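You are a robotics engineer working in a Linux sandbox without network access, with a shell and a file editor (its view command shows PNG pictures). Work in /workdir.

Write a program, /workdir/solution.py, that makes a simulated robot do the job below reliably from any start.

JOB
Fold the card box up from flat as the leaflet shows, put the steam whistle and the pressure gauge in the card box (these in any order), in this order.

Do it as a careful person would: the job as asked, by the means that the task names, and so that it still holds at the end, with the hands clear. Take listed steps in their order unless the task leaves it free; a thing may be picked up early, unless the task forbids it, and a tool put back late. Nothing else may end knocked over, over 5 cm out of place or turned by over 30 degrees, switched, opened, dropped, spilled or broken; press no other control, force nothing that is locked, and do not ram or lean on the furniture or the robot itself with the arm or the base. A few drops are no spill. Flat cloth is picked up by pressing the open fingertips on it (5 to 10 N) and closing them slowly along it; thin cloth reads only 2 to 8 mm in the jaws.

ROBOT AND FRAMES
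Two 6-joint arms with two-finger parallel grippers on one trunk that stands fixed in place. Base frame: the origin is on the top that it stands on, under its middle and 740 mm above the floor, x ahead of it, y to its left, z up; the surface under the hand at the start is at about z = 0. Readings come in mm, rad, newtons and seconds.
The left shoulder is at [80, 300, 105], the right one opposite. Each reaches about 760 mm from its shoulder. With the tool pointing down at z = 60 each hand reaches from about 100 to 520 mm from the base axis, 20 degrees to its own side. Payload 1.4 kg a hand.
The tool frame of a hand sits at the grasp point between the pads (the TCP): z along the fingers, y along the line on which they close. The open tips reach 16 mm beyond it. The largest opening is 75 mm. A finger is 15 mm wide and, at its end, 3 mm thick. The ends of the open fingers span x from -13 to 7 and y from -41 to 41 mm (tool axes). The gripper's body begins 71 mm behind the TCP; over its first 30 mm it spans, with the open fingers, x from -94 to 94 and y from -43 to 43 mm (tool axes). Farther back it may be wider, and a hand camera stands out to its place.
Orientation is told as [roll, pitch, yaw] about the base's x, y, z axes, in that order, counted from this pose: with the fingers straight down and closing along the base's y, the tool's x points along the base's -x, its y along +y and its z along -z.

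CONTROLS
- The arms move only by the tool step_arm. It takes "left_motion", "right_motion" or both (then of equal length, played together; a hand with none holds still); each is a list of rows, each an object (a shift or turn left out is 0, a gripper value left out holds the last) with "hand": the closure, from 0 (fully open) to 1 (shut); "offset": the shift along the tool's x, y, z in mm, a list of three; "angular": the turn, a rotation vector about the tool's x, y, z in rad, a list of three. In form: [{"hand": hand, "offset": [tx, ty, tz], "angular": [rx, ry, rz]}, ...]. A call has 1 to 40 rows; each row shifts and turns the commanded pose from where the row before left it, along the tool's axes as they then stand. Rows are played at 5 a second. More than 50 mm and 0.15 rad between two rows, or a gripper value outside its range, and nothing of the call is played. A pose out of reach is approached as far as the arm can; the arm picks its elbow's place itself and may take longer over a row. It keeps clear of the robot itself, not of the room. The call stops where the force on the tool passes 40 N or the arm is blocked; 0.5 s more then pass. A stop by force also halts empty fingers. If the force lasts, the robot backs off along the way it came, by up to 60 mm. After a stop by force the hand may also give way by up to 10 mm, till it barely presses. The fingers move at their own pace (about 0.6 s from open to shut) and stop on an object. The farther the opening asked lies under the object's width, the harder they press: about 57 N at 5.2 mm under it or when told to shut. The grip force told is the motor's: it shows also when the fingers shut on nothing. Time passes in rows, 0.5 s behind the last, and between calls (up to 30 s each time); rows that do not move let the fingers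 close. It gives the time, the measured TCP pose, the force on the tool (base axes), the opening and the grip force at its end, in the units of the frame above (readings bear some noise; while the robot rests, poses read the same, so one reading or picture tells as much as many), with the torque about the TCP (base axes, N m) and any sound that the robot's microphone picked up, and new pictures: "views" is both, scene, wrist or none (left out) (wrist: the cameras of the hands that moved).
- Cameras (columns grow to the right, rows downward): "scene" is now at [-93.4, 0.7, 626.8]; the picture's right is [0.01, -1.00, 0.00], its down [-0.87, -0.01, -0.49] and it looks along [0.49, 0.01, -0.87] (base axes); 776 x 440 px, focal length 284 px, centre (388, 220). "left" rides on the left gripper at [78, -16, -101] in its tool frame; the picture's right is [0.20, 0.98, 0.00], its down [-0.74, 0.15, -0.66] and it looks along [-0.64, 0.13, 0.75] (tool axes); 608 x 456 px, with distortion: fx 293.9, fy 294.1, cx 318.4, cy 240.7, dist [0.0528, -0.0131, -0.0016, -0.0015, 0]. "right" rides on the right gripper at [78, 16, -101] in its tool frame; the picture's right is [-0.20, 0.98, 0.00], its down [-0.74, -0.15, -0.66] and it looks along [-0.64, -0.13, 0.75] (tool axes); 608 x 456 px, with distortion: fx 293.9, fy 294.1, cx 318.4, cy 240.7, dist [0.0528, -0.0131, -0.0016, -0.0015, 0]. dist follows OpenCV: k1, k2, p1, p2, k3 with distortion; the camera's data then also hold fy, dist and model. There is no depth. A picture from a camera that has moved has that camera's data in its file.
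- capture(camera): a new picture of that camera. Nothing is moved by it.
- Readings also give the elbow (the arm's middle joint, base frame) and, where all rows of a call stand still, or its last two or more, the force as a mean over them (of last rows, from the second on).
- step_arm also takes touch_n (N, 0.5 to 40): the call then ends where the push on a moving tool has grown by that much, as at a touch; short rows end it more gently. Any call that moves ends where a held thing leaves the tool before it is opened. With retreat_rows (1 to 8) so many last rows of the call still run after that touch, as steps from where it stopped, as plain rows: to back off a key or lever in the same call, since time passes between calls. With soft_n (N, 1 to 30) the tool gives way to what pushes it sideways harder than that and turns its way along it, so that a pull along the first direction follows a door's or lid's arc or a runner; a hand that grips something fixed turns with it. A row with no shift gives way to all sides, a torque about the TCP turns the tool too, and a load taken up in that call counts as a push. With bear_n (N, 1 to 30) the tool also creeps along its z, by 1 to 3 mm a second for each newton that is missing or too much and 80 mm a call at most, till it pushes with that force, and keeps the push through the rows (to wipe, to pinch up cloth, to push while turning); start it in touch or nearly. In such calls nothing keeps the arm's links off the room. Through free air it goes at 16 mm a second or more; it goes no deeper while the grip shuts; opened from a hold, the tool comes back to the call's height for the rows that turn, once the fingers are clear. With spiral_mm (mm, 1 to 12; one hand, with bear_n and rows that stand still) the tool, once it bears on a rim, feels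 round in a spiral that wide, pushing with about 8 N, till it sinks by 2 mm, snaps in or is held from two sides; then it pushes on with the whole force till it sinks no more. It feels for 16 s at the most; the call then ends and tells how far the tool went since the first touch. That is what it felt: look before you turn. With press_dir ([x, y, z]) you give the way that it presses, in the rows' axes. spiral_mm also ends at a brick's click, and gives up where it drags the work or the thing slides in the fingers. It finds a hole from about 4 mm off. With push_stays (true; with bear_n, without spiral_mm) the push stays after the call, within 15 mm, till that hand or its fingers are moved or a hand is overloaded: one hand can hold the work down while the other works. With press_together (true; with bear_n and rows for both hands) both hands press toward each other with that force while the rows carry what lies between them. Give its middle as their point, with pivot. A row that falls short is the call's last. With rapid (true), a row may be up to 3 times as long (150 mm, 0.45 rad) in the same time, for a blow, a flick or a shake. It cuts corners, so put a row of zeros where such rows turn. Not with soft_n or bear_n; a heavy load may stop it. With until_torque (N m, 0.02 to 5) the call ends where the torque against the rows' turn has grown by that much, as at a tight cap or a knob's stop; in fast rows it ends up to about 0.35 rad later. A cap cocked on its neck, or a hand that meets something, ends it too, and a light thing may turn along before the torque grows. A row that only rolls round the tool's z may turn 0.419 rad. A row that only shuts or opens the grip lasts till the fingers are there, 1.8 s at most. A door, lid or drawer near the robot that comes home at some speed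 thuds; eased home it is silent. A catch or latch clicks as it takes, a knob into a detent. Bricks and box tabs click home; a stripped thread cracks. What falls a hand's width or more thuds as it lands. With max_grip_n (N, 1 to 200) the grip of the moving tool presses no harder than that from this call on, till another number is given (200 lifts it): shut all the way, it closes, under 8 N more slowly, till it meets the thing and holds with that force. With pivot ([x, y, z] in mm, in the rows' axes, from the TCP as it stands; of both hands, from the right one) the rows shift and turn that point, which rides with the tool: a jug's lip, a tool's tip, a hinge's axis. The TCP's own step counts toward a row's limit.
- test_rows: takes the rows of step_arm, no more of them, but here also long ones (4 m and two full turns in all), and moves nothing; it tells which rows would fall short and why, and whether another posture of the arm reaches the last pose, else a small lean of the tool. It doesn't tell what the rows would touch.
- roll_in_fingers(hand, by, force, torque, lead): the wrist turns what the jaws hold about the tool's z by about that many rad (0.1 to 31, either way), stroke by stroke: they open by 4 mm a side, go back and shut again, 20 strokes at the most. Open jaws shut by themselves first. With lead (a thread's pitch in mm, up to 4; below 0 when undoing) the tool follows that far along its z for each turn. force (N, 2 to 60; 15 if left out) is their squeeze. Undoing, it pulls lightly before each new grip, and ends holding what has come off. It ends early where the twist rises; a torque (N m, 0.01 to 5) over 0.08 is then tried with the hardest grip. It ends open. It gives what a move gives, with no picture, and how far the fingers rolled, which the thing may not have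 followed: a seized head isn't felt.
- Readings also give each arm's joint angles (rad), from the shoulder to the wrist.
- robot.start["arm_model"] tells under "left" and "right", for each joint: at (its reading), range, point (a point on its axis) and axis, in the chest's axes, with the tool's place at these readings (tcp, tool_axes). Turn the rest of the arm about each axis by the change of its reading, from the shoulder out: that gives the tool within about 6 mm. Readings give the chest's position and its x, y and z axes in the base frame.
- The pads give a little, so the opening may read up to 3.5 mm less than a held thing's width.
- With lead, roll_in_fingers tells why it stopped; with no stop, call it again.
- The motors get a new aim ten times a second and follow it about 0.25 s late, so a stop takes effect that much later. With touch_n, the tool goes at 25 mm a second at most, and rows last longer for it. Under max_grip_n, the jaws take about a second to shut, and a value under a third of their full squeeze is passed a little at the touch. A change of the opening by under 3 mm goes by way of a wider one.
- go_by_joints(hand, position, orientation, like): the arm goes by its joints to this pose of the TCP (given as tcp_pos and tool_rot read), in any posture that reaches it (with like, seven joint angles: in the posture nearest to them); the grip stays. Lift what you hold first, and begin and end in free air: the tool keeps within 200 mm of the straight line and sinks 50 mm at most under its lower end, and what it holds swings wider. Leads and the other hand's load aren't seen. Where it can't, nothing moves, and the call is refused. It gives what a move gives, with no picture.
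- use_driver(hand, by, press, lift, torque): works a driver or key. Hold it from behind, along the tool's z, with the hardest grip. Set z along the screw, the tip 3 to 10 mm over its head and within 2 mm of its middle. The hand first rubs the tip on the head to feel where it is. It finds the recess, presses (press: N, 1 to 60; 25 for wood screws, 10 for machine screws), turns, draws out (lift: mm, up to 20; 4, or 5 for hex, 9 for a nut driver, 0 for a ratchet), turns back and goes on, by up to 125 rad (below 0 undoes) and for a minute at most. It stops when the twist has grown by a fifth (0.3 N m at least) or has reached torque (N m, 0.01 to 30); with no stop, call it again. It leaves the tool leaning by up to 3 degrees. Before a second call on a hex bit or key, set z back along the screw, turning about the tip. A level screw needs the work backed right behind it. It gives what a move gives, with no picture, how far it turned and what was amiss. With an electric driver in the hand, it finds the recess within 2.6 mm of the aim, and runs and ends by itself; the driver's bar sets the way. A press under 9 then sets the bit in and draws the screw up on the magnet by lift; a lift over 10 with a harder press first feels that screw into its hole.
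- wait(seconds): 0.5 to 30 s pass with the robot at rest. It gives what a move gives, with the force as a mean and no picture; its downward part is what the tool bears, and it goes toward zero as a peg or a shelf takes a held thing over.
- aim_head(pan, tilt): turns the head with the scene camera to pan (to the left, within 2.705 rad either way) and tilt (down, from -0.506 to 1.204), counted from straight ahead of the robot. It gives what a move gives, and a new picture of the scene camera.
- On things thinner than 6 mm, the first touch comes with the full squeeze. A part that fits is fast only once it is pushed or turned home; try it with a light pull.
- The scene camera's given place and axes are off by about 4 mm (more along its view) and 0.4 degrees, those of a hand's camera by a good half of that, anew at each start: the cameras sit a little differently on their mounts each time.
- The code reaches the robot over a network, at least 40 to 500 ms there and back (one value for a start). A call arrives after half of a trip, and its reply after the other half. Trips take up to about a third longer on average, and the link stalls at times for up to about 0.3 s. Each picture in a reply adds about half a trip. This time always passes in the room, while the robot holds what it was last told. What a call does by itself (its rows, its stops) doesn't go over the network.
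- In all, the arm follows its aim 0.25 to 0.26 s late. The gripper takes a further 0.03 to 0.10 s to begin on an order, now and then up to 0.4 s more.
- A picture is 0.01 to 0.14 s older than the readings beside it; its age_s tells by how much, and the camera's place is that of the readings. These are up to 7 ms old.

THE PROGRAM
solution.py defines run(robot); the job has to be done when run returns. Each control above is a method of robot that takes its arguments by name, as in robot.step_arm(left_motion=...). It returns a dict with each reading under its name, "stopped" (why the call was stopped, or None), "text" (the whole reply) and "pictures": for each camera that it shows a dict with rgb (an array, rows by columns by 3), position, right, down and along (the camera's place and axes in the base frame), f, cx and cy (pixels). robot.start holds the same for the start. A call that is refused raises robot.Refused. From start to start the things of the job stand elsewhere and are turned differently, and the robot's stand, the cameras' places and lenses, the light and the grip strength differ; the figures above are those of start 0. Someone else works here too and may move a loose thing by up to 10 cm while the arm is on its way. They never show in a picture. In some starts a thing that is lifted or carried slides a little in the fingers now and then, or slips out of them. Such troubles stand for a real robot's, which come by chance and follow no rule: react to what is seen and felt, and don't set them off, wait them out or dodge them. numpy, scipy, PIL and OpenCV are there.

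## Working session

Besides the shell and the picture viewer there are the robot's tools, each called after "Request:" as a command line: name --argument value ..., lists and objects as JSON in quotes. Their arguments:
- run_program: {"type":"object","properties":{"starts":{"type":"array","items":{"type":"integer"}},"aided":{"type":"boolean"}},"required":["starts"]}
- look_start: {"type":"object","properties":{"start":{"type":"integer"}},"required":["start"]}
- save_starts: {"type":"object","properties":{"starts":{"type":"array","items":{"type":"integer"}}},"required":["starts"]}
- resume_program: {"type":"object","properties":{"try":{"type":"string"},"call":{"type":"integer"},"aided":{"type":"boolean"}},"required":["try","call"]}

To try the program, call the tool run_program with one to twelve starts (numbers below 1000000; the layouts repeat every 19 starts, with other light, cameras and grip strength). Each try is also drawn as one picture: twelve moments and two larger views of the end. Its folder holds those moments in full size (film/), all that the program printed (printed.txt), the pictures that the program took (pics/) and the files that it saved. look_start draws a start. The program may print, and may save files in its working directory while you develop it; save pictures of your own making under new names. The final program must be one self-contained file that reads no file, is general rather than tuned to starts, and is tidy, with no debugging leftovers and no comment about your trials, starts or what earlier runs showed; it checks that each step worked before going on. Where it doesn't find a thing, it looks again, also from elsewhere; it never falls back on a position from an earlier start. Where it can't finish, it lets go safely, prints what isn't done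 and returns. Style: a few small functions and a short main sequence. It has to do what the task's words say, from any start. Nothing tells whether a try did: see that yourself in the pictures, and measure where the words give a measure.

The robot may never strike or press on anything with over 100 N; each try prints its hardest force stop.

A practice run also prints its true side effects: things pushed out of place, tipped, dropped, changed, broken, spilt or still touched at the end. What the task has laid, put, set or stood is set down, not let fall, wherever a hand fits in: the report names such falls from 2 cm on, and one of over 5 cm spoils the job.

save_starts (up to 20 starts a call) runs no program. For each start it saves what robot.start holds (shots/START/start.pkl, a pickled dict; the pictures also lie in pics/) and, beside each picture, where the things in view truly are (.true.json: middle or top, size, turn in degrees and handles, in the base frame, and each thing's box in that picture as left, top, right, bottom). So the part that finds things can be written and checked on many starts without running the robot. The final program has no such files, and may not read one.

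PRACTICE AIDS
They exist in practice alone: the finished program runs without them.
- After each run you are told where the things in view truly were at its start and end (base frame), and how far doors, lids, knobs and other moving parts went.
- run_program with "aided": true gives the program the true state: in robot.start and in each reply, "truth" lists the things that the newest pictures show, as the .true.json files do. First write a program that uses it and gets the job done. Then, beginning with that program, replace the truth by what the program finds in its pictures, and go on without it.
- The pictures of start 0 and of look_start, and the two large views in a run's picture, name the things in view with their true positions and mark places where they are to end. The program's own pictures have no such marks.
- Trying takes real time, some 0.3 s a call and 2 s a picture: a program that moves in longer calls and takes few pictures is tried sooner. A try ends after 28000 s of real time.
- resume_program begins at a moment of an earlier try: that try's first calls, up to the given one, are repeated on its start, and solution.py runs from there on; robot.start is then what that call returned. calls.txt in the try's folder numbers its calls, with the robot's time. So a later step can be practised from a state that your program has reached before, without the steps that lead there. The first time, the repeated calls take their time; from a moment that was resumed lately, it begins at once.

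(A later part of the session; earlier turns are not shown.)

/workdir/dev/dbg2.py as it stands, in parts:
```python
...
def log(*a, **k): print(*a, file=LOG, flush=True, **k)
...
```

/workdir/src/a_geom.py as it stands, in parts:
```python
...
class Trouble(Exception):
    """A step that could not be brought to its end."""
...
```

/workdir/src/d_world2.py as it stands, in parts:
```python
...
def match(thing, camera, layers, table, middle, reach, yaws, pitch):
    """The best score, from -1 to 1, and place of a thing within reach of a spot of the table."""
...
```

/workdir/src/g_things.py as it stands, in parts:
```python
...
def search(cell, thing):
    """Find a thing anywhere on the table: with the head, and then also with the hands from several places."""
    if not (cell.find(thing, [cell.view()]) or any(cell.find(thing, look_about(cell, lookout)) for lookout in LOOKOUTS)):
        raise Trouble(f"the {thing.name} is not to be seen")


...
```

Request:
run_program --starts '[1,4,7,11,16]' --aided true

```text
start 1: the program ran to its end; ended at 1130 s after 534 calls; force stops 6, the hardest at 40 N; side effects: none; picture: runs/045_start1/film.png
truly, at the start (base frame, mm): card box middle [372.0, -99.0, 2.0], turned -112.0 degrees; steam whistle middle [199.0, 165.0, 14.0], turned 126.0 degrees; card box inside top [376.0, -101.0, 3.0], turned -112.0 degrees; pressure gauge middle [307.0, -394.0, 12.0], turned 142.0 degrees; card box right back ear middle [407.0, -239.0, 2.0], turned to 0.0 degrees (shut 90.0, open 0.0); card box right inner wall middle [308.0, -259.0, 2.0], turned to 0.0 degrees (shut 90.0, open 0.0); card box right wall top middle [318.0, -234.0, 2.0], turned to 0.0 degrees (shut 90.0, open 0.0); card box right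 outer wall middle [328.0, -208.0, 2.0], turned to 0.0 degrees (shut 90.0, open 0.0); card box back wall middle [452.0, -131.0, 2.0], turned to -0.0 degrees (shut 90.0, open 0.0); card box right front ear middle [250.0, -176.0, 2.0], turned to 0.0 degrees (shut 90.0, open 0.0); card box left inner wall middle [436.0, 60.0, 2.0], turned to 0.0 degrees (shut 90.0, open 0.0); card box front wall middle [293.0, -67.0, 2.0], turned to 0.0 degrees (shut 90.0, open 0.0); card box left wall top middle [426.0, 35.0, 2.0], turned to 0.0 degrees (shut 90.0, open 0.0); card box left front ear middle [337.0, 41.0, 2.0], turned to 0.0 degrees (shut 90.0, open 0.0); box leaflet middle [609.0, -69.0, 133.0], turned -95.0 degrees; card box left outer wall middle [416.0, 10.0, 2.0], turned to 0.0 degrees (shut 90.0, open 0.0)
truly, at the end (base frame, mm): card box middle [258.0, -7.0, 1.0], turned -94.0 degrees; steam whistle middle [284.0, -6.0, 17.0], turned -5.0 degrees; card box inside top [262.0, -7.0, 3.0], turned -94.0 degrees; pressure gauge middle [221.0, -1.0, 14.0], turned -159.0 degrees; card box right wall top middle [252.0, -97.0, 50.0], turned to 88.2 degrees (shut 90.0, open 0.0); card box right outer wall middle [251.0, -100.0, 26.0], turned to 89.4 degrees (shut 90.0, open 0.0); card box left wall top middle [265.0, 83.0, 49.0], turned to 93.0 degrees (shut 90.0, open 0.0); card box right inner wall middle [252.0, -93.0, 26.0], turned to 90.9 degrees (shut 90.0, open 0.0); card box left outer wall middle [265.0, 86.0, 26.0], turned to 89.4 degrees (shut 90.0, open 0.0); card box left inner wall middle [265.0, 79.0, 26.0], turned to 86.1 degrees (shut 90.0, open 0.0); card box back wall middle [319.0, -12.0, 26.0], turned to 90.3 degrees (shut 90.0, open 0.0); card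 box front wall middle [197.0, -2.0, 26.0], turned to 89.3 degrees (shut 90.0, open 0.0); box leaflet middle [609.0, -69.0, 133.0], turned -95.0 degrees
truly, parts that move: card box right back ear turns from 90 (shut) to 0 (open) degrees: 0 at the start, -77.5 to 164 on the way, 89.5 at the end; card box right inner wall turns from 90 (shut) to 0 (open) degrees: 0 at the start, -0.4 to 111.5 on the way, 90.9 at the end; card box right wall top turns from 90 (shut) to 0 (open) degrees: 0 at the start, -0.2 to 98.5 on the way, 88.2 at the end; card box right outer wall turns from 90 (shut) to 0 (open) degrees: 0 at the start, -0.2 to 90.6 on the way, 89.4 at the end; card box back wall turns from 90 (shut) to 0 (open) degrees: -0 at the start, -0 to 160.7 on the way, 90.3 at the end; card box right front ear turns from 90 (shut) to 0 (open) degrees: 0 at the start, -72.8 to 155.3 on the way, 89.5 at the end; card box left inner wall turns from 90 (shut) to 0 (open) degrees: 0 at the start, -0.3 to 111.3 on the way, 86.1 at the end; card box front wall turns from 90 (shut) to 0 (open) degrees: 0 at the start, 0 to 159.1 on the way, 89.3 at the end
Stopped: the pressure gauge is not to be seen. Not done: putting the whistle and the gauge in

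start 4: the program ran to its end; ended at 481 s after 316 calls; force stops 1, the hardest at 40 N; side effects: none; picture: runs/045_start4/film.png
truly, at the start (base frame, mm): card box middle [265.0, -60.0, 2.0], turned -18.0 degrees; steam whistle middle [350.0, 212.0, 14.0], turned -61.0 degrees; card box inside top [267.0, -57.0, 3.0], turned -18.0 degrees; pressure gauge middle [383.0, -317.0, 12.0], turned 111.0 degrees; card box right front ear middle [351.0, -176.0, 2.0], turned to 0.0 degrees (shut 90.0, open 0.0); card box right inner wall middle [429.0, -113.0, 2.0], turned to 0.0 degrees (shut 90.0, open 0.0); card box right wall top middle [403.0, -105.0, 2.0], turned to 0.0 degrees (shut 90.0, open 0.0); card box right outer wall middle [377.0, -96.0, 2.0], turned to 0.0 degrees (shut 90.0, open 0.0); card box front wall middle [239.0, -142.0, 2.0], turned to 0.0 degrees (shut 90.0, open 0.0); card box right back ear middle [402.0, -16.0, 2.0], turned to 0.0 degrees (shut 90.0, open 0.0); box leaflet middle [568.0, -34.0, 133.0], turned -88.0 degrees; card box back wall middle [292.0, 21.0, 2.0], turned to 0.0 degrees (shut 90.0, open 0.0); card box left back ear middle [180.0, 56.0, 2.0], turned to 0.0 degrees (shut 90.0, open 0.0); card box left front ear middle [128.0, -105.0, 2.0], turned to 0.0 degrees (shut 90.0, open 0.0); card box left outer wall middle [154.0, -24.0, 2.0], turned to 0.0 degrees (shut 90.0, open 0.0); card box left wall top middle [128.0, -16.0, 2.0], turned to 0.0 degrees (shut 90.0, open 0.0)
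truly, at the end (base frame, mm): card box middle [246.0, -10.0, 2.0], turned -94.0 degrees; steam whistle middle [315.0, 337.0, 14.0], turned -91.0 degrees; card box inside top [250.0, -11.0, 3.0], turned -94.0 degrees; pressure gauge middle [383.0, -317.0, 12.0], turned 111.0 degrees; card box left inner wall middle [259.0, 161.0, 2.0], turned to 0.0 degrees (shut 90.0, open 0.0); card box right inner wall middle [234.0, -182.0, 2.0], turned to -0.0 degrees (shut 90.0, open 0.0); card box left wall top middle [257.0, 134.0, 2.0], turned to 0.2 degrees (shut 90.0, open 0.0); card box right wall top middle [236.0, -155.0, 2.0], turned to 0.1 degrees (shut 90.0, open 0.0); card box right back ear middle [317.0, -127.0, 24.0], turned to -39.2 degrees (shut 90.0, open 0.0); card box left back ear middle [333.0, 94.0, 24.0], turned to -39.4 degrees (shut 90.0, open 0.0); card box left outer wall middle [255.0, 107.0, 2.0], turned to 0.5 degrees (shut 90.0, open 0.0); card box right outer wall middle [238.0, -128.0, 2.0], turned to 0.5 degrees (shut 90.0, open 0.0); card box left front ear middle [172.0, 105.0, 22.0], turned to -42.4 degrees (shut 90.0, open 0.0); card box right front ear middle [157.0, -115.0, 22.0], turned to -39.7 degrees (shut 90.0, open 0.0); card box back wall middle [308.0, -15.0, 26.0], turned to 89.8 degrees (shut 90.0, open 0.0); card box front wall middle [182.0, -6.0, 25.0], turned to 82.3 degrees (shut 90.0, open 0.0)
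truly, parts that move: card box right front ear turns from 90 (shut) to 0 (open) degrees: 0 at the start, -78.9 to 0.4 on the way, -39.7 at the end; card box right inner wall turns from 90 (shut) to 0 (open) degrees: 0 at the start, 0 to 0 on the way, -0 at the end; card box right wall top turns from 90 (shut) to 0 (open) degrees: 0 at the start, 0 to 0.2 on the way, 0.1 at the end; card box right outer wall turns from 90 (shut) to 0 (open) degrees: 0 at the start, 0 to 0.7 on the way, 0.5 at the end; card box front wall turns from 90 (shut) to 0 (open) degrees: 0 at the start, 0 to 161.1 on the way, 82.3 at the end; card box right back ear turns from 90 (shut) to 0 (open) degrees: 0 at the start, -78.9 to 0.3 on the way, -39.2 at the end; card box back wall turns from 90 (shut) to 0 (open) degrees: 0 at the start, -0.1 to 161.2 on the way, 89.8 at the end; card box left back ear turns from 90 (shut) to 0 (open) degrees: 0 at the start, -78.9 to 0.4 on the way, -39.4 at the end
Stopped: a long wall would not fold. Not done: folding the box, putting the whistle and the gauge in

start 7: the program ran to its end; ended at 880 s after 467 calls; force stops 1, the hardest at 40 N; side effects: none; picture: runs/045_start7/film.png
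truly, at the start (base frame, mm): card box middle [302.0, 149.0, 2.0], turned 120.0 degrees; steam whistle middle [466.0, 448.0, 14.0], turned -116.0 degrees; card box inside top [298.0, 147.0, 3.0], turned 120.0 degrees; pressure gauge middle [217.0, -71.0, 12.0], turned 55.0 degrees; card box right front ear middle [316.0, 293.0, 2.0], turned to 0.0 degrees (shut 90.0, open 0.0); card box front wall middle [376.0, 192.0, 2.0], turned to 0.0 degrees (shut 90.0, open 0.0); card box right outer wall middle [243.0, 251.0, 2.0], turned to 0.0 degrees (shut 90.0, open 0.0); card box right wall top middle [229.0, 274.0, 2.0], turned to 0.0 degrees (shut 90.0, open 0.0); card box right inner wall middle [215.0, 298.0, 2.0], turned to 0.0 degrees (shut 90.0, open 0.0); card box left front ear middle [434.0, 91.0, 2.0], turned to 0.0 degrees (shut 90.0, open 0.0); card box right back ear middle [170.0, 208.0, 2.0], turned to 0.0 degrees (shut 90.0, open 0.0); card box left outer wall middle [361.0, 48.0, 2.0], turned to 0.0 degrees (shut 90.0, open 0.0); box leaflet middle [618.0, 121.0, 133.0], turned -93.0 degrees; card box back wall middle [228.0, 106.0, 2.0], turned to 0.0 degrees (shut 90.0, open 0.0); card box left wall top middle [375.0, 24.0, 2.0], turned to 0.0 degrees (shut 90.0, open 0.0); card box left inner wall middle [388.0, 1.0, 2.0], turned to 0.0 degrees (shut 90.0, open 0.0)
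truly, at the end (base frame, mm): card box middle [268.0, -5.0, 1.0], turned 92.0 degrees; steam whistle middle [293.0, -5.0, 17.0], turned -178.0 degrees; card box inside top [264.0, -5.0, 3.0], turned 92.0 degrees; pressure gauge middle [328.0, -345.0, 12.0], turned 43.0 degrees; card box left wall top middle [271.0, -95.0, 49.0], turned to 93.5 degrees (shut 90.0, open 0.0); card box left outer wall middle [271.0, -99.0, 26.0], turned to 89.4 degrees (shut 90.0, open 0.0); card box left inner wall middle [271.0, -92.0, 25.0], turned to 85.6 degrees (shut 90.0, open 0.0); card box right wall top middle [266.0, 85.0, 50.0], turned to 79.4 degrees (shut 90.0, open 0.0); card box right outer wall middle [266.0, 88.0, 26.0], turned to 89.5 degrees (shut 90.0, open 0.0); card box right inner wall middle [266.0, 81.0, 27.0], turned to 99.6 degrees (shut 90.0, open 0.0); card box front wall middle [330.0, -3.0, 26.0], turned to 90.7 degrees (shut 90.0, open 0.0); card box back wall middle [207.0, -7.0, 26.0], turned to 89.4 degrees (shut 90.0, open 0.0); box leaflet middle [618.0, 121.0, 133.0], turned -93.0 degrees
truly, parts that move: card box right front ear turns from 90 (shut) to 0 (open) degrees: 0 at the start, -78.9 to 163 on the way, 89.5 at the end; card box front wall turns from 90 (shut) to 0 (open) degrees: 0 at the start, 0 to 161.3 on the way, 90.7 at the end; card box right outer wall turns from 90 (shut) to 0 (open) degrees: 0 at the start, -0.2 to 91 on the way, 89.5 at the end; card box right wall top turns from 90 (shut) to 0 (open) degrees: 0 at the start, 0 to 98.7 on the way, 79.4 at the end; card box right inner wall turns from 90 (shut) to 0 (open) degrees: 0 at the start, -0.3 to 109.3 on the way, 99.6 at the end; card box left front ear turns from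 90 (shut) to 0 (open) degrees: 0 at the start, -78.9 to 155.9 on the way, 89.5 at the end; card box right back ear turns from 90 (shut) to 0 (open) degrees: 0 at the start, -63 to 158.8 on the way, 89.5 at the end; card box left outer wall turns from 90 (shut) to 0 (open) degrees: 0 at the start, -0.2 to 90.6 on the way, 89.4 at the end
Stopped: the steam whistle is not to be seen. Not done: putting the whistle and the gauge in

start 11: the program ran to its end; ended at 824 s after 462 calls; force stops 1, the hardest at 40 N; side effects: none; picture: runs/045_start11/film.png
truly, at the start (base frame, mm): card box middle [155.0, -22.0, 2.0], turned 88.0 degrees; steam whistle middle [284.0, -208.0, 14.0], turned 123.0 degrees; card box inside top [151.0, -22.0, 3.0], turned 88.0 degrees; pressure gauge middle [293.0, 293.0, 12.0], turned 81.0 degrees; card box left front ear middle [234.0, -143.0, 2.0], turned to 0.0 degrees (shut 90.0, open 0.0); card box right front ear middle [244.0, 91.0, 2.0], turned to 0.0 degrees (shut 90.0, open 0.0); card box left inner wall middle [148.0, -194.0, 2.0], turned to 0.0 degrees (shut 90.0, open 0.0); card box right inner wall middle [162.0, 149.0, 2.0], turned to 0.0 degrees (shut 90.0, open 0.0); card box left wall top middle [149.0, -167.0, 2.0], turned to 0.0 degrees (shut 90.0, open 0.0); card box right wall top middle [161.0, 122.0, 2.0], turned to 0.0 degrees (shut 90.0, open 0.0); card box left outer wall middle [150.0, -140.0, 2.0], turned to 0.0 degrees (shut 90.0, open 0.0); card box right outer wall middle [160.0, 95.0, 2.0], turned to 0.0 degrees (shut 90.0, open 0.0); card box front wall middle [241.0, -26.0, 2.0], turned to 0.0 degrees (shut 90.0, open 0.0); card box left back ear middle [66.0, -136.0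, 2.0], turned to 0.0 degrees (shut 90.0, open 0.0); card box right back ear middle [76.0, 98.0, 2.0], turned to 0.0 degrees (shut 90.0, open 0.0); card box back wall middle [69.0, -19.0, 2.0], turned to 0.0 degrees (shut 90.0, open 0.0)
truly, at the end (base frame, mm): card box middle [264.0, 1.0, 1.0], turned 89.0 degrees; steam whistle middle [293.0, -5.0, 17.0], turned 179.0 degrees; card box inside top [260.0, 1.0, 3.0], turned 89.0 degrees; pressure gauge middle [241.0, -7.0, 14.0], turned 20.0 degrees; card box right wall top middle [266.0, 91.0, 49.0], turned to 92.9 degrees (shut 90.0, open 0.0); card box right outer wall middle [266.0, 94.0, 26.0], turned to 89.4 degrees (shut 90.0, open 0.0); card box left wall top middle [262.0, -90.0, 49.0], turned to 91.3 degrees (shut 90.0, open 0.0); card box right front ear middle [300.0, 90.0, 25.0], turned to 89.5 degrees (shut 90.0, open 0.0); card box right inner wall middle [265.0, 87.0, 26.0], turned to 86.2 degrees (shut 90.0, open 0.0); card box left outer wall middle [262.0, -93.0, 26.0], turned to 89.4 degrees (shut 90.0, open 0.0); card box right back ear middle [231.0, 91.0, 25.0], turned to 89.5 degrees (shut 90.0, open 0.0); card box left inner wall middle [262.0, -86.0, 26.0], turned to 87.9 degrees (shut 90.0, open 0.0); card box left back ear middle [227.0, -89.0, 25.0], turned to 89.5 degrees (shut 90.0, open 0.0); card box front wall middle [326.0, -1.0, 26.0], turned to 89.1 degrees (shut 90.0, open 0.0); card box back wall middle [202.0, 2.0, 26.0], turned to 89.1 degrees (shut 90.0, open 0.0)
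truly, parts that move: card box left front ear turns from 90 (shut) to 0 (open) degrees: 0 at the start, -76.1 to 167.6 on the way, 89.5 at the end; card box right front ear turns from 90 (shut) to 0 (open) degrees: 0 at the start, -76.1 to 163.2 on the way, 89.5 at the end; card box left inner wall turns from 90 (shut) to 0 (open) degrees: 0 at the start, -0.3 to 109.3 on the way, 87.9 at the end; card box right inner wall turns from 90 (shut) to 0 (open) degrees: 0 at the start, 0 to 110.8 on the way, 86.2 at the end; card box left wall top turns from 90 (shut) to 0 (open) degrees: 0 at the start, -1 to 98.5 on the way, 91.3 at the end; card box right wall top turns from 90 (shut) to 0 (open) degrees: 0 at the start, 0 to 99.2 on the way, 92.9 at the end; card box left outer wall turns from 90 (shut) to 0 (open) degrees: 0 at the start, -0.2 to 90.6 on the way, 89.4 at the end; card box right outer wall turns from 90 (shut) to 0 (open) degrees: 0 at the start, -0.2 to 90.9 on the way, 89.4 at the end

start 16: the program ran to its end; ended at 905 s after 492 calls; force stops 3, the hardest at 40 N; side effects: none; picture: runs/045_start16/film.png
truly, at the start (base frame, mm): card box middle [217.0, 136.0, 2.0], turned 79.0 degrees; steam whistle middle [312.0, 404.0, 14.0], turned 113.0 degrees; card box inside top [213.0, 137.0, 3.0], turned 79.0 degrees; pressure gauge middle [332.0, -162.0, 12.0], turned -3.0 degrees; card box right front ear middle [323.0, 234.0, 2.0], turned to 0.0 degrees (shut 90.0, open 0.0); box leaflet middle [497.0, 149.0, 133.0], turned -90.0 degrees; card box right inner wall middle [251.0, 305.0, 2.0], turned to 0.0 degrees (shut 90.0, open 0.0); card box right wall top middle [246.0, 278.0, 2.0], turned to 0.0 degrees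 (shut 90.0, open 0.0); card box right outer wall middle [240.0, 251.0, 2.0], turned to 0.0 degrees (shut 90.0, open 0.0); card box front wall middle [301.0, 120.0, 2.0], turned to 0.0 degrees (shut 90.0, open 0.0); card box right back ear middle [157.0, 267.0, 2.0], turned to 0.0 degrees (shut 90.0, open 0.0); card box back wall middle [133.0, 153.0, 2.0], turned to 0.0 degrees (shut 90.0, open 0.0); card box left front ear middle [277.0, 5.0, 2.0], turned to 0.0 degrees (shut 90.0, open 0.0); card box left inner wall middle [184.0, -32.0, 2.0], turned to 0.0 degrees (shut 90.0, open 0.0); card box left outer wall middle [195.0, 21.0, 2.0], turned to 0.0 degrees (shut 90.0, open 0.0); card box left wall top middle [189.0, -6.0, 2.0], turned to 0.0 degrees (shut 90.0, open 0.0)
truly, at the end (base frame, mm): card box middle [258.0, 3.0, 1.0], turned 89.0 degrees; steam whistle middle [284.0, 5.0, 17.0], turned -1.0 degrees; card box inside top [254.0, 3.0, 3.0], turned 89.0 degrees; pressure gauge middle [310.0, -344.0, 12.0], turned -52.0 degrees; card box right wall top middle [259.0, 93.0, 49.0], turned to 94.7 degrees (shut 90.0, open 0.0); card box left wall top middle [257.0, -88.0, 49.0], turned to 89.6 degrees (shut 90.0, open 0.0); card box left outer wall middle [257.0, -91.0, 26.0], turned to 89.4 degrees (shut 90.0, open 0.0); card box right outer wall middle [259.0, 96.0, 26.0], turned to 89.4 degrees (shut 90.0, open 0.0); card box left inner wall middle [257.0, -84.0, 26.0], turned to 89.6 degrees (shut 90.0, open 0.0); card box right inner wall middle [259.0, 89.0, 25.0], turned to 84.4 degrees (shut 90.0, open 0.0); box leaflet middle [500.0, 148.0, 133.0], turned -89.0 degrees; card box front wall middle [320.0, 2.0, 26.0], turned to 89.6 degrees (shut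 90.0, open 0.0); card box back wall middle [197.0, 3.0, 26.0], turned to 90.9 degrees (shut 90.0, open 0.0)
truly, parts that move: card box right front ear turns from 90 (shut) to 0 (open) degrees: 0 at the start, -63.5 to 161.2 on the way, 89.5 at the end; card box right inner wall turns from 90 (shut) to 0 (open) degrees: 0 at the start, 0 to 109.6 on the way, 84.4 at the end; card box right wall top turns from 90 (shut) to 0 (open) degrees: 0 at the start, -0.3 to 99.4 on the way, 94.7 at the end; card box right outer wall turns from 90 (shut) to 0 (open) degrees: 0 at the start, -0.2 to 92.2 on the way, 89.4 at the end; card box front wall turns from 90 (shut) to 0 (open) degrees: 0 at the start, 0 to 157.4 on the way, 89.6 at the end; card box right back ear turns from 90 (shut) to 0 (open) degrees: 0 at the start, -77.5 to 159.6 on the way, 89.5 at the end; card box back wall turns from 90 (shut) to 0 (open) degrees: 0 at the start, 0 to 160.7 on the way, 90.9 at the end; card box left front ear turns from 90 (shut) to 0 (open) degrees: 0 at the start, -63.5 to 161.3 on the way, 89.5 at the end
Stopped: the steam whistle is not to be seen. Not done: putting the whistle and the gauge in
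```

```bash
cd /workdir && for r in runs/044*; do echo $r; grep -E 'MARK|TROUBLE|EXC|CHEAT|unsound|END' $r/log.txt | cut -c1-170 | head -24; cat $r/printed.txt | head -3; done
```

```text
runs/044*grep: runs/044*/log.txt: No such file or directory
cat: 'runs/044*/printed.txt': No such file or directory
```

```bash
cd /workdir && cat > dev/s.sh <<'P'
# usage: s.sh RUN [width]  : summary of troubles
cd /workdir; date; for r in runs/$1*; do echo $r $(head -2 $r/printed.txt); grep -E 'TROUBLE|EXC|CHEAT|unsound|END' $r/log.txt | sed 's/ | .*//; s/Trouble(//; s/stopped in row//; s/the force on the tool passed/F>/' | cut -c1-${2:-130} | head -${3:-14}; done
P
sh dev/s.sh 045
```

```text
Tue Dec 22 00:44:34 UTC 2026
runs/045_start1 Stopped: the pressure gauge is not to be seen. Not done: putting the whistle and the gauge in
[TROUBLE ' 13 (right hand): F>  <lambda>>raise_wall>fork] 191s #94
  CHEAT #255 enl est -0 true 90 [-1319, -1318, -1318, -1316, -1327, -1331]
[TROUBLE ' 2 (right hand): F> i <lambda>>close_end>tuck] 605s #294
[TROUBLE ' 2 (left hand): F> it <lambda>>close_end>tuck] 661s #320
[TROUBLE ' 2 (left hand): F> it <lambda>>close_end>tuck] 703s #341
[TROUBLE ' 2 (left hand): F> it <lambda>>close_end>tuck] 747s #362
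[TROUBLE ' 2 (right hand): F> i <lambda>>close_end>tuck] 864s #416
  unsound #499 2 [(-881, np.int64(166), np.int64(112), 1320)]
  unsound #499 2 [(-898, np.int64(143), np.int64(107), 1277)]
[TROUBLE 'the box cannot be made out') look] 1040s #499
[TROUBLE 'the box cannot be made out') carry>look] 1063s #511
[free END] 1130s #534
runs/045_start11
[TROUBLE ' 2 (right hand): F> i <lambda>>close_end>tuck] 650s #363
[free END] 824s #462
runs/045_start16 Stopped: the steam whistle is not to be seen. Not done: putting the whistle and the gauge in
[TROUBLE ' 2 (left hand): F> it <lambda>>close_end>tuck] 526s #295
[TROUBLE ' 2 (left hand): F> it <lambda>>close_end>tuck] 583s #328
[TROUBLE ' 2 (right hand): F> i <lambda>>close_end>tuck] 710s #394
  unsound #406 1 [(-473, np.int64(71), np.int64(99), 1998)]
  CHEAT #407 or est 93 true 52 [-507]
  CHEAT #407 tr est 82 true 53 [-507]
  CHEAT #407 ir est 101 true 66 [-507]
[free END] 905s #492
runs/045_start4 Stopped: a long wall would not fold. Not done: folding the box, putting the whistle and the gauge in
[TROUBLE ' 13 (right hand): F>  <lambda>>raise_wall>fork] 186s #123
[free END] 481s #316
runs/045_start7 Stopped: the steam whistle is not to be seen. Not done: putting the whistle and the gauge in
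[TROUBLE Moved('the box has moved') slide>look] 135s #62
  unsound #118 1 [(-133, np.int64(56), np.int64(102), 0)]
  unsound #168 1 [(-72, np.int64(56), np.int64(94), 412)]
  CHEAT #277 enr est -0 true 84 [-338, -339, -338, -340, -351, -352]
[TROUBLE ' 2 (left hand): F> it <lambda>>close_end>tuck] 633s #351
[free END] 880s #467
```

```bash
cd /workdir && for r in runs/045*; do echo $r; grep -E '^.(find |plan|felt|gripped|carried|set down)' $r/log.txt | sed -E 's/ (N|F|e[nf][lr]|[oti][lr])=[-0-9]+//g; s/ box=[^ ]*//; s/ #[0-9]+//; s/^\[find ([^|]*)\|.*/\1/' | cut -c1-135 | head -24; done | head -90
```

```text
runs/045_start1
istle [0.85, 0.21, 0.09, 0.86] [198. 164.] 126] 10s 
gauge [0.43, 0.34, 0.4, 0.66] [ 302. -404.] 34] 10s 
[plan 13 left h-90 p0 g75 [320.  340.    1.6]] 10s |  W=199,165,14,126,0 G=307,-394,12,142,0
istle [0.91] [198. 154.] 128] 36s 
istle [0.9] [195. 154.] 128] 40s 
[felt 4.1 at 6] 46s | l (-259,175,4) e(-1,1,10) F(-1,2,12) w=75 |  W=199,165,14,126,0 G=307,-394,12,142,0
[gripped] 50s | l (-263,176,2) e(-0,1,0) F(1,-0,-0) w=27 |  W=199,166,14,126,0 G=307,-394,12,142,0
[carried] 56s | l (-211,391,40) e(-1,0,-4) F(-2,-0,-3) w=27 |  W=323,341,56,89,3 G=307,-394,12,142,0
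[felt -4.4 at 11] 64s | l (-210,391,-2) e(0,1,7) F(1,-0,7) w=27 |  W=325,341,14,89,2 G=307,-394,12,142,0
[set down] 69s | l (-208,389,68) e(2,-1,1) F(0,-0,-1) w=75 |  W=325,340,14,89,0 G=307,-394,12,142,0
istle [0.86, 0.61] [322. 338.] 90] 69s 
istle [0.71] [318. 343.] 88] 940s 
[plan 24 left h-90 p0 g75 [ 2.756e+02 -7.400e+00 -1.000e-01]] 940s | W=325,340,14,89,0 G=307,-394,12,142,0
istle [0.91] [315. 346.] 90] 946s 
istle [0.91] [315. 345.] 90] 950s 
[felt 0.2 at 6] 958s | l (47,355,-3) e(-1,0,6) F(2,1,8) w=75 | W=325,340,14,89,0 G=307,-394,12,142,0
[gripped] 962s | l (50,356,3) e(-0,0,1) F(-0,-0,-0) w=27 | W=325,342,14,89,1 G=307,-394,12,142,0
[carried] 969s | l (27,-1,65) e(1,-1,-7) F(-1,1,-3) w=27 | W=285,-9,74,-4,2 G=307,-394,12,142,0
[felt -3.1 at 11] 980s | l (26,0,2) e(-0,0,8) F(0,-1,6) w=27 | W=282,-6,17,-4,1 G=307,-394,12,142,0
[set down] 986s | l (26,1,72) e(0,1,1) F(-0,1,-1) w=75 | W=285,-6,17,-5,0 G=307,-394,12,142,0
istle [0.13, 0.24] [279.  -4.] -4] 986s 
istle [0.46] [279.   1.] 174] 996s 
istle [0.1, 0.09, 0.56] [280.  -1.] 354] 1004s 
gauge [0.68] [ 298. -401.] 144] 1004s 
runs/045_start11
istle [0.69, 0.09, 0.64, 0.7] [ 276. -209.] 124] 8s 
gauge [0.67, 0.84, 0.27, 0.65] [283. 286.] 82] 8s 
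[plan 8 right h-90 p0 g75 [ 320.  -340.     1.6]] 8s |  W=284,-208,14,123,0 G=293,293,12,81,0
istle [0.88] [ 284. -205.] 126] 35s 
istle [0.86] [ 284. -207.] 306] 39s 
[felt 3.8 at 6] 44s | r (145,-180,1) e(-2,-2,10) F(1,0,10) w=75 |  W=284,-208,14,123,0 G=293,293,12,81,0
[gripped] 48s | r (146,-180,3) e(0,-2,1) F(-0,-0,-0) w=28 |  W=284,-208,14,123,0 G=293,293,12,81,0
[carried] 52s | r (188,-311,40) e(-1,-2,-4) F(-1,0,-3) w=28 |  W=321,-342,52,87,0 G=293,293,12,81,0
[felt -0.1 at 11] 62s | r (188,-310,2) e(-1,-1,11) F(1,1,10) w=28 |  W=321,-341,14,87,1 G=293,293,12,81,0
[set down] 67s | r (187,-310,71) e(-2,-1,1) F(-0,-1,-0) w=75 |  W=321,-341,14,87,0 G=293,293,12,81,0
istle [0.8, 0.55] [ 321. -340.] 90] 67s 
istle [0.45] [ 328. -343.] 86] 705s 
istle [0.46] [ 328. -343.] 86] 705s 
istle [0.09, 0.47, 0.35] [ 324. -345.] 86] 713s 
istle [0.09, 0.67, 0.58] [ 325. -344.] 88] 723s 
[plan 26 right h-90 p0 g75 [293.3  -1.    3.1]] 723s | W=321,-341,14,87,0 G=293,293,12,81,0
istle [0.76] [ 327. -346.] 86] 733s 
istle [0.86] [ 326. -345.] 86] 736s 
[felt 2.5 at 6] 741s | r (65,-345,-4) e(-0,-1,8) F(2,2,9) w=75 | W=321,-341,14,87,0 G=293,293,12,81,0
[gripped] 744s | r (67,-345,1) e(-1,0,-1) F(-1,0,-2) w=28 | W=321,-343,14,87,0 G=293,293,12,81,0
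[carried] 751s | r (27,0,67) e(1,0,-5) F(-1,-1,-3) w=28 | W=287,-4,78,178,1 G=293,293,12,81,0
[felt -6.2 at 16] 762s | r (26,0,-1) e(0,0,10) F(1,2,7) w=28 | W=289,-5,17,178,1 G=293,293,12,81,0
[set down] 767s | r (27,-1,70) e(1,-1,2) F(-1,-1,-1) w=75 | W=293,-5,17,179,0 G=293,293,12,81,0
istle [0.66, 0.31] [297.  -5.] 178] 767s 
runs/045_start16
istle [0.71, 0.87, 0.09, 0.62] [309. 403.] 116] 8s 
gauge [0.8, 0.33, 0.05, 0.8] [ 341. -149.] -2] 8s 
[plan 11 right h50 p0 g75 [ 320.  -340.     5.5]] 8s |  W=312,404,14,113,0 G=332,-162,12,-3,0
gauge [0.84] [ 339. -143.] 4] 35s 
gauge [0.83] [ 337. -143.] 2] 38s 
[felt 0.4 at 6] 44s | r (163,-255,0) e(0,0,6) F(1,0,6) w=75 |  W=312,404,14,113,0 G=332,-162,12,-3,0
[gripped] 47s | r (163,-255,4) e(0,1,2) F(-1,-1,-0) w=50 |  W=312,404,14,113,0 G=333,-163,12,-3,0
[carried] 52s | r (184,-451,42) e(-1,1,-2) F(1,-0,-3) w=50 |  W=312,404,14,113,0 G=310,-341,49,-52,0
[felt 1.1 at 6] 59s | r (185,-454,3) e(0,-2,7) F(0,1,7) w=50 |  W=312,404,14,113,0 G=310,-344,12,-52,1
[set down] 64s | r (184,-453,72) e(-0,-1,-0) F(-0,1,-1) w=75 |  W=312,404,14,113,0 G=310,-344,12,-52,0
gauge [0.83, 0.7] [ 322. -343.] 314] 64s 
istle [0.84] [318. 405.] 112] 801s 
[plan 21 left h-90 p0 g75 [279.2   2.4  -0. ]] 801s | W=312,404,14,113,0 G=310,-344,12,-52,0
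istle [0.91] [313. 405.] 112] 806s 
istle [0.9] [313. 405.] 112] 809s 
[felt 3.2 at 6] 817s | l (44,403,0) e(-0,-1,9) F(0,-0,9) w=75 | W=312,404,14,113,0 G=310,-344,12,-52,0
[gripped] 821s | l (46,403,5) e(1,-1,3) F(-1,0,0) w=27 | W=312,405,14,114,1 G=310,-344,12,-52,0
[carried] 828s | l (24,-2,68) e(-2,-2,-4) F(-1,2,-3) w=27 | W=284,4,75,-2,1 G=310,-344,12,-52,0
[felt 0.4 at 6] 838s | l (26,-0,5) e(-0,-1,6) F(2,-1,4) w=27 | W=284,5,17,-1,2 G=310,-344,12,-52,0
[set down] 843s | l (27,0,76) e(1,0,2) F(-1,-0,-2) w=75 | W=284,5,17,-1,0 G=310,-344,12,-52,0
istle [0.25, 0.14] [281.   2.] -4] 843s 
istle [0.21] [283.   8.] -2] 851s 
istle [0.28, 0.09, 0.24] [469. 327.] 158] 858s 
istle [0.21, 0.08, 0.21] [488. 306.] 180] 867s 
runs/045_start4
istle [0.86, 0.87, 0.09, 0.86] [360. 223.] 300] 9s 
gauge [0.75, 0.39, 0.55, 0.67] [ 371. -319.] 110] 9s 
[plan 8 left h90 p0 g75 [320.  340.    4.7]] 9s |  W=350,212,14,-61,0 G=383,-317,12,111,0
istle [0.81] [358. 211.] 298] 35s 
istle [0.83] [355. 210.] 300] 38s 
[felt -1.1 at 11] 44s | l (285,6,-1) e(-0,1,10) F(1,1,10) w=75 |  W=350,212,14,-61,0 G=383,-317,12,111,0
[gripped] 48s | l (286,3,4) e(1,-1,2) F(-0,1,-0) w=27 |  W=350,212,14,-62,0 G=383,-317,12,111,0
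[carried] 54s | l (400,78,41) e(2,0,-3) F(-0,-1,-2) w=27 |  W=316,338,50,-90,3 G=383,-317,12,111,0
[felt 1.1 at 6] 63s | l (400,77,3) e(2,-1,7) F(-1,-2,6) w=27 |  W=315,338,14,-91,3 G=383,-317,12,111,0
[set down] 68s | l (399,78,74) e(1,-0,2) F(-1,1,-1) w=75 |  W=315,337,14,-91,0 G=383,-317,12,111,0
istle [0.85, 0.66] [321. 344.] 270] 68s 
runs/045_start7
istle [0.4, 0.41, 0.09, 0.1] [458. 431.] 242] 10s 
istle [0.1] [ 360. -356.] 50] 10s 
```

```bash
cd /workdir && cat > dev/t.sh <<'P'
# usage: t.sh RUN : the tucks, compact
cd /workdir; for r in runs/$1*; do echo; echo -n $r; python3 - $r/log.txt <<'P2'
import sys,re
for l in open(sys.argv[1]):
    m=re.match(r'\[(over|low|seat|drag \d+|wipe \d+|top|home|STOP[^\]]*)\].*?\| ([lr]) \(([^)]*)\) e\(([^)]*)\) F\(([^)]*)\) w=(\d+)',l)
    if 'SOUND' in l: print(' CLICK' if 'click' in l else ' '+l.strip(),end='')
    if not m: continue
    t,s=m[1],m[2]; g=lambda k:(re.search(' '+k+s+r'=(-?\d+)',l) or [0,'0'])[1]
    if t=='over': print('\n '+s,end='')
    if t.startswith('STOP'): t='STOP'
    if t=='STOP' and int(g('o'))<30: continue
    F=m[5].split(','); z=m[3].split(',')[2]
    print(f" {t.replace(' ','')[:1]+t[5:] if t[:4] in('drag','wipe') else t}:{g('t')}/{g('i')}"+(f"(z{z},F{F[1].lstrip('-')},{F[2]})" if t[:4] in('drag','wipe','home') else ''),end='')
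P2
done; echo
P
sh dev/t.sh 045; grep -B3 -A1 'STOP.*force' runs/045_start11/log.txt | cut -c1-210
```

```text
runs/045_start1
 l over:98/32 low:99/47 seat:70/111 d10:70/110(z8,F1,27) STOP:70/108
 l over:60/80 low:63/82 seat:69/111 d10:71/109(z4,F2,26) w8:70/109(z3,F8,7) seat:71/109 d6:72/108(z9,F2,24) STOP:70/108
 l over:62/80 low:64/83 seat:69/111 d10:70/110(z5,F3,25) STOP:70/108
 l over:62/80 low:62/84 seat:70/110 d10:73/108(z4,F2,25) STOP:74/105
 l over:78/101 low:78/101 CLICK seat:79/101 top:79/100 home:94/86(z51,F2,23)
 r over:92/39 low:98/48 seat:68/112 d10:70/110(z6,F3,27) STOP:70/109
 r over:60/82 low:62/84 seat:70/110 d10:74/106(z5,F2,27) CLICK w8:81/100(z4,F7,7) top:81/98 home:90/91(z49,F1,26)
runs/045_start11
 l over:99/32 low:95/52 seat:69/111 d10:71/109(z5,F2,27) w8:70/107(z5,F7,10) seat:70/110 d6:72/108(z11,F2,25) CLICK w12:81/99(z4,F9,13) top:82/98 home:95/86(z50,F1,26)
 r over:98/30 low:98/48 seat:71/109 d10:72/108(z5,F3,27) STOP:74/105
 r over:80/99 low:80/99 CLICK seat:80/101 top:80/99 home:93/88(z47,F1,28)
runs/045_start16
 l over:98/33 low:99/45 seat:70/110 d10:72/108(z8,F3,28) STOP:74/105
 l over:76/102 low:77/102 seat:77/103 d10:78/102(z7,F2,26) STOP:78/100 CLICK
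 l over:80/100 low:80/100 seat:80/101 top:79/100 home:95/86(z52,F1,24)
 r over:99/32 low:98/52 seat:70/110 d10:71/109(z4,F2,26) w8:70/109(z5,F9,8) seat:69/111 d6:69/111(z12,F3,25) STOP:70/106
 r over:64/78 low:66/80 seat:69/111 d10:70/110(z4,F1,26) w8:71/104(z6,F8,8) seat:69/111 d6:70/110(z12,F2,25) CLICK w12:81/100(z2,F11,12) top:81/98 home:91/90(z45,F0,26)
runs/045_start4
runs/045_start7
 l over:98/32 low:99/48 seat:71/109 d10:79/102(z9,F3,29) CLICK STOP:79/100
 r over:99/34 low:98/47 seat:71/109 d10:76/104(z4,F1,24) CLICK w8:81/99(z6,F8,10) top:83/96 home:95/86(z51,F1,25)
[stopped in row 5 (right hand): the held ] 642s #358 | r (-6,-84,8) e(2,3,-3) F(-1,2,0) w=20 | N=89 F=89 enl=90 efl=90 enr=90 efr=90 ol=89 tl=93 il=86 or=89 tr=73 ir=96 box=263,-1,2,89,0 W=321,-341,14,87,0 G=29
[seat] 646s #360 | r (-6,-89,9) e(1,2,-3) F(-2,-3,-1) w=10 | N=89 F=89 enl=90 efl=90 enr=90 efr=90 ol=89 tl=93 il=86 or=90 tr=71 ir=109 box=263,-1,2,89,0 W=321,-341,14,87,0 G=293,293,12,81,0
[drag 10] 649s #362 | r (-7,-89,5) e(1,0,2) F(-0,-3,27) w=10 | N=89 F=89 enl=90 efl=90 enr=90 efr=90 ol=89 tl=93 il=86 or=90 tr=72 ir=108 box=263,-1,2,89,0 W=321,-341,14,87,0 G=293,293,12,81,0
[STOP stopped in row 2 (right hand): the force on the tool passed its limit ] 650s #363 | r (-5,-89,4) e(3,4,-3) F(0,-0,-0) w=17 | N=89 F=89 enl=90 efl=90 enr=90 efr=90 ol=89 tl=93 il=86 or=90 tr=74 ir=105 box=
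[TROUBLE Trouble('stopped in row 2 (right hand): the force on the tool passed i <lambda>>close_end>tuck] 650s #363 | N=89 F=89 enl=90 efl=90 enr=90 efr=90 ol=89 tl=93 il=86 or=90 tr=74 ir=105 box=262,-1,2,89,0 
```

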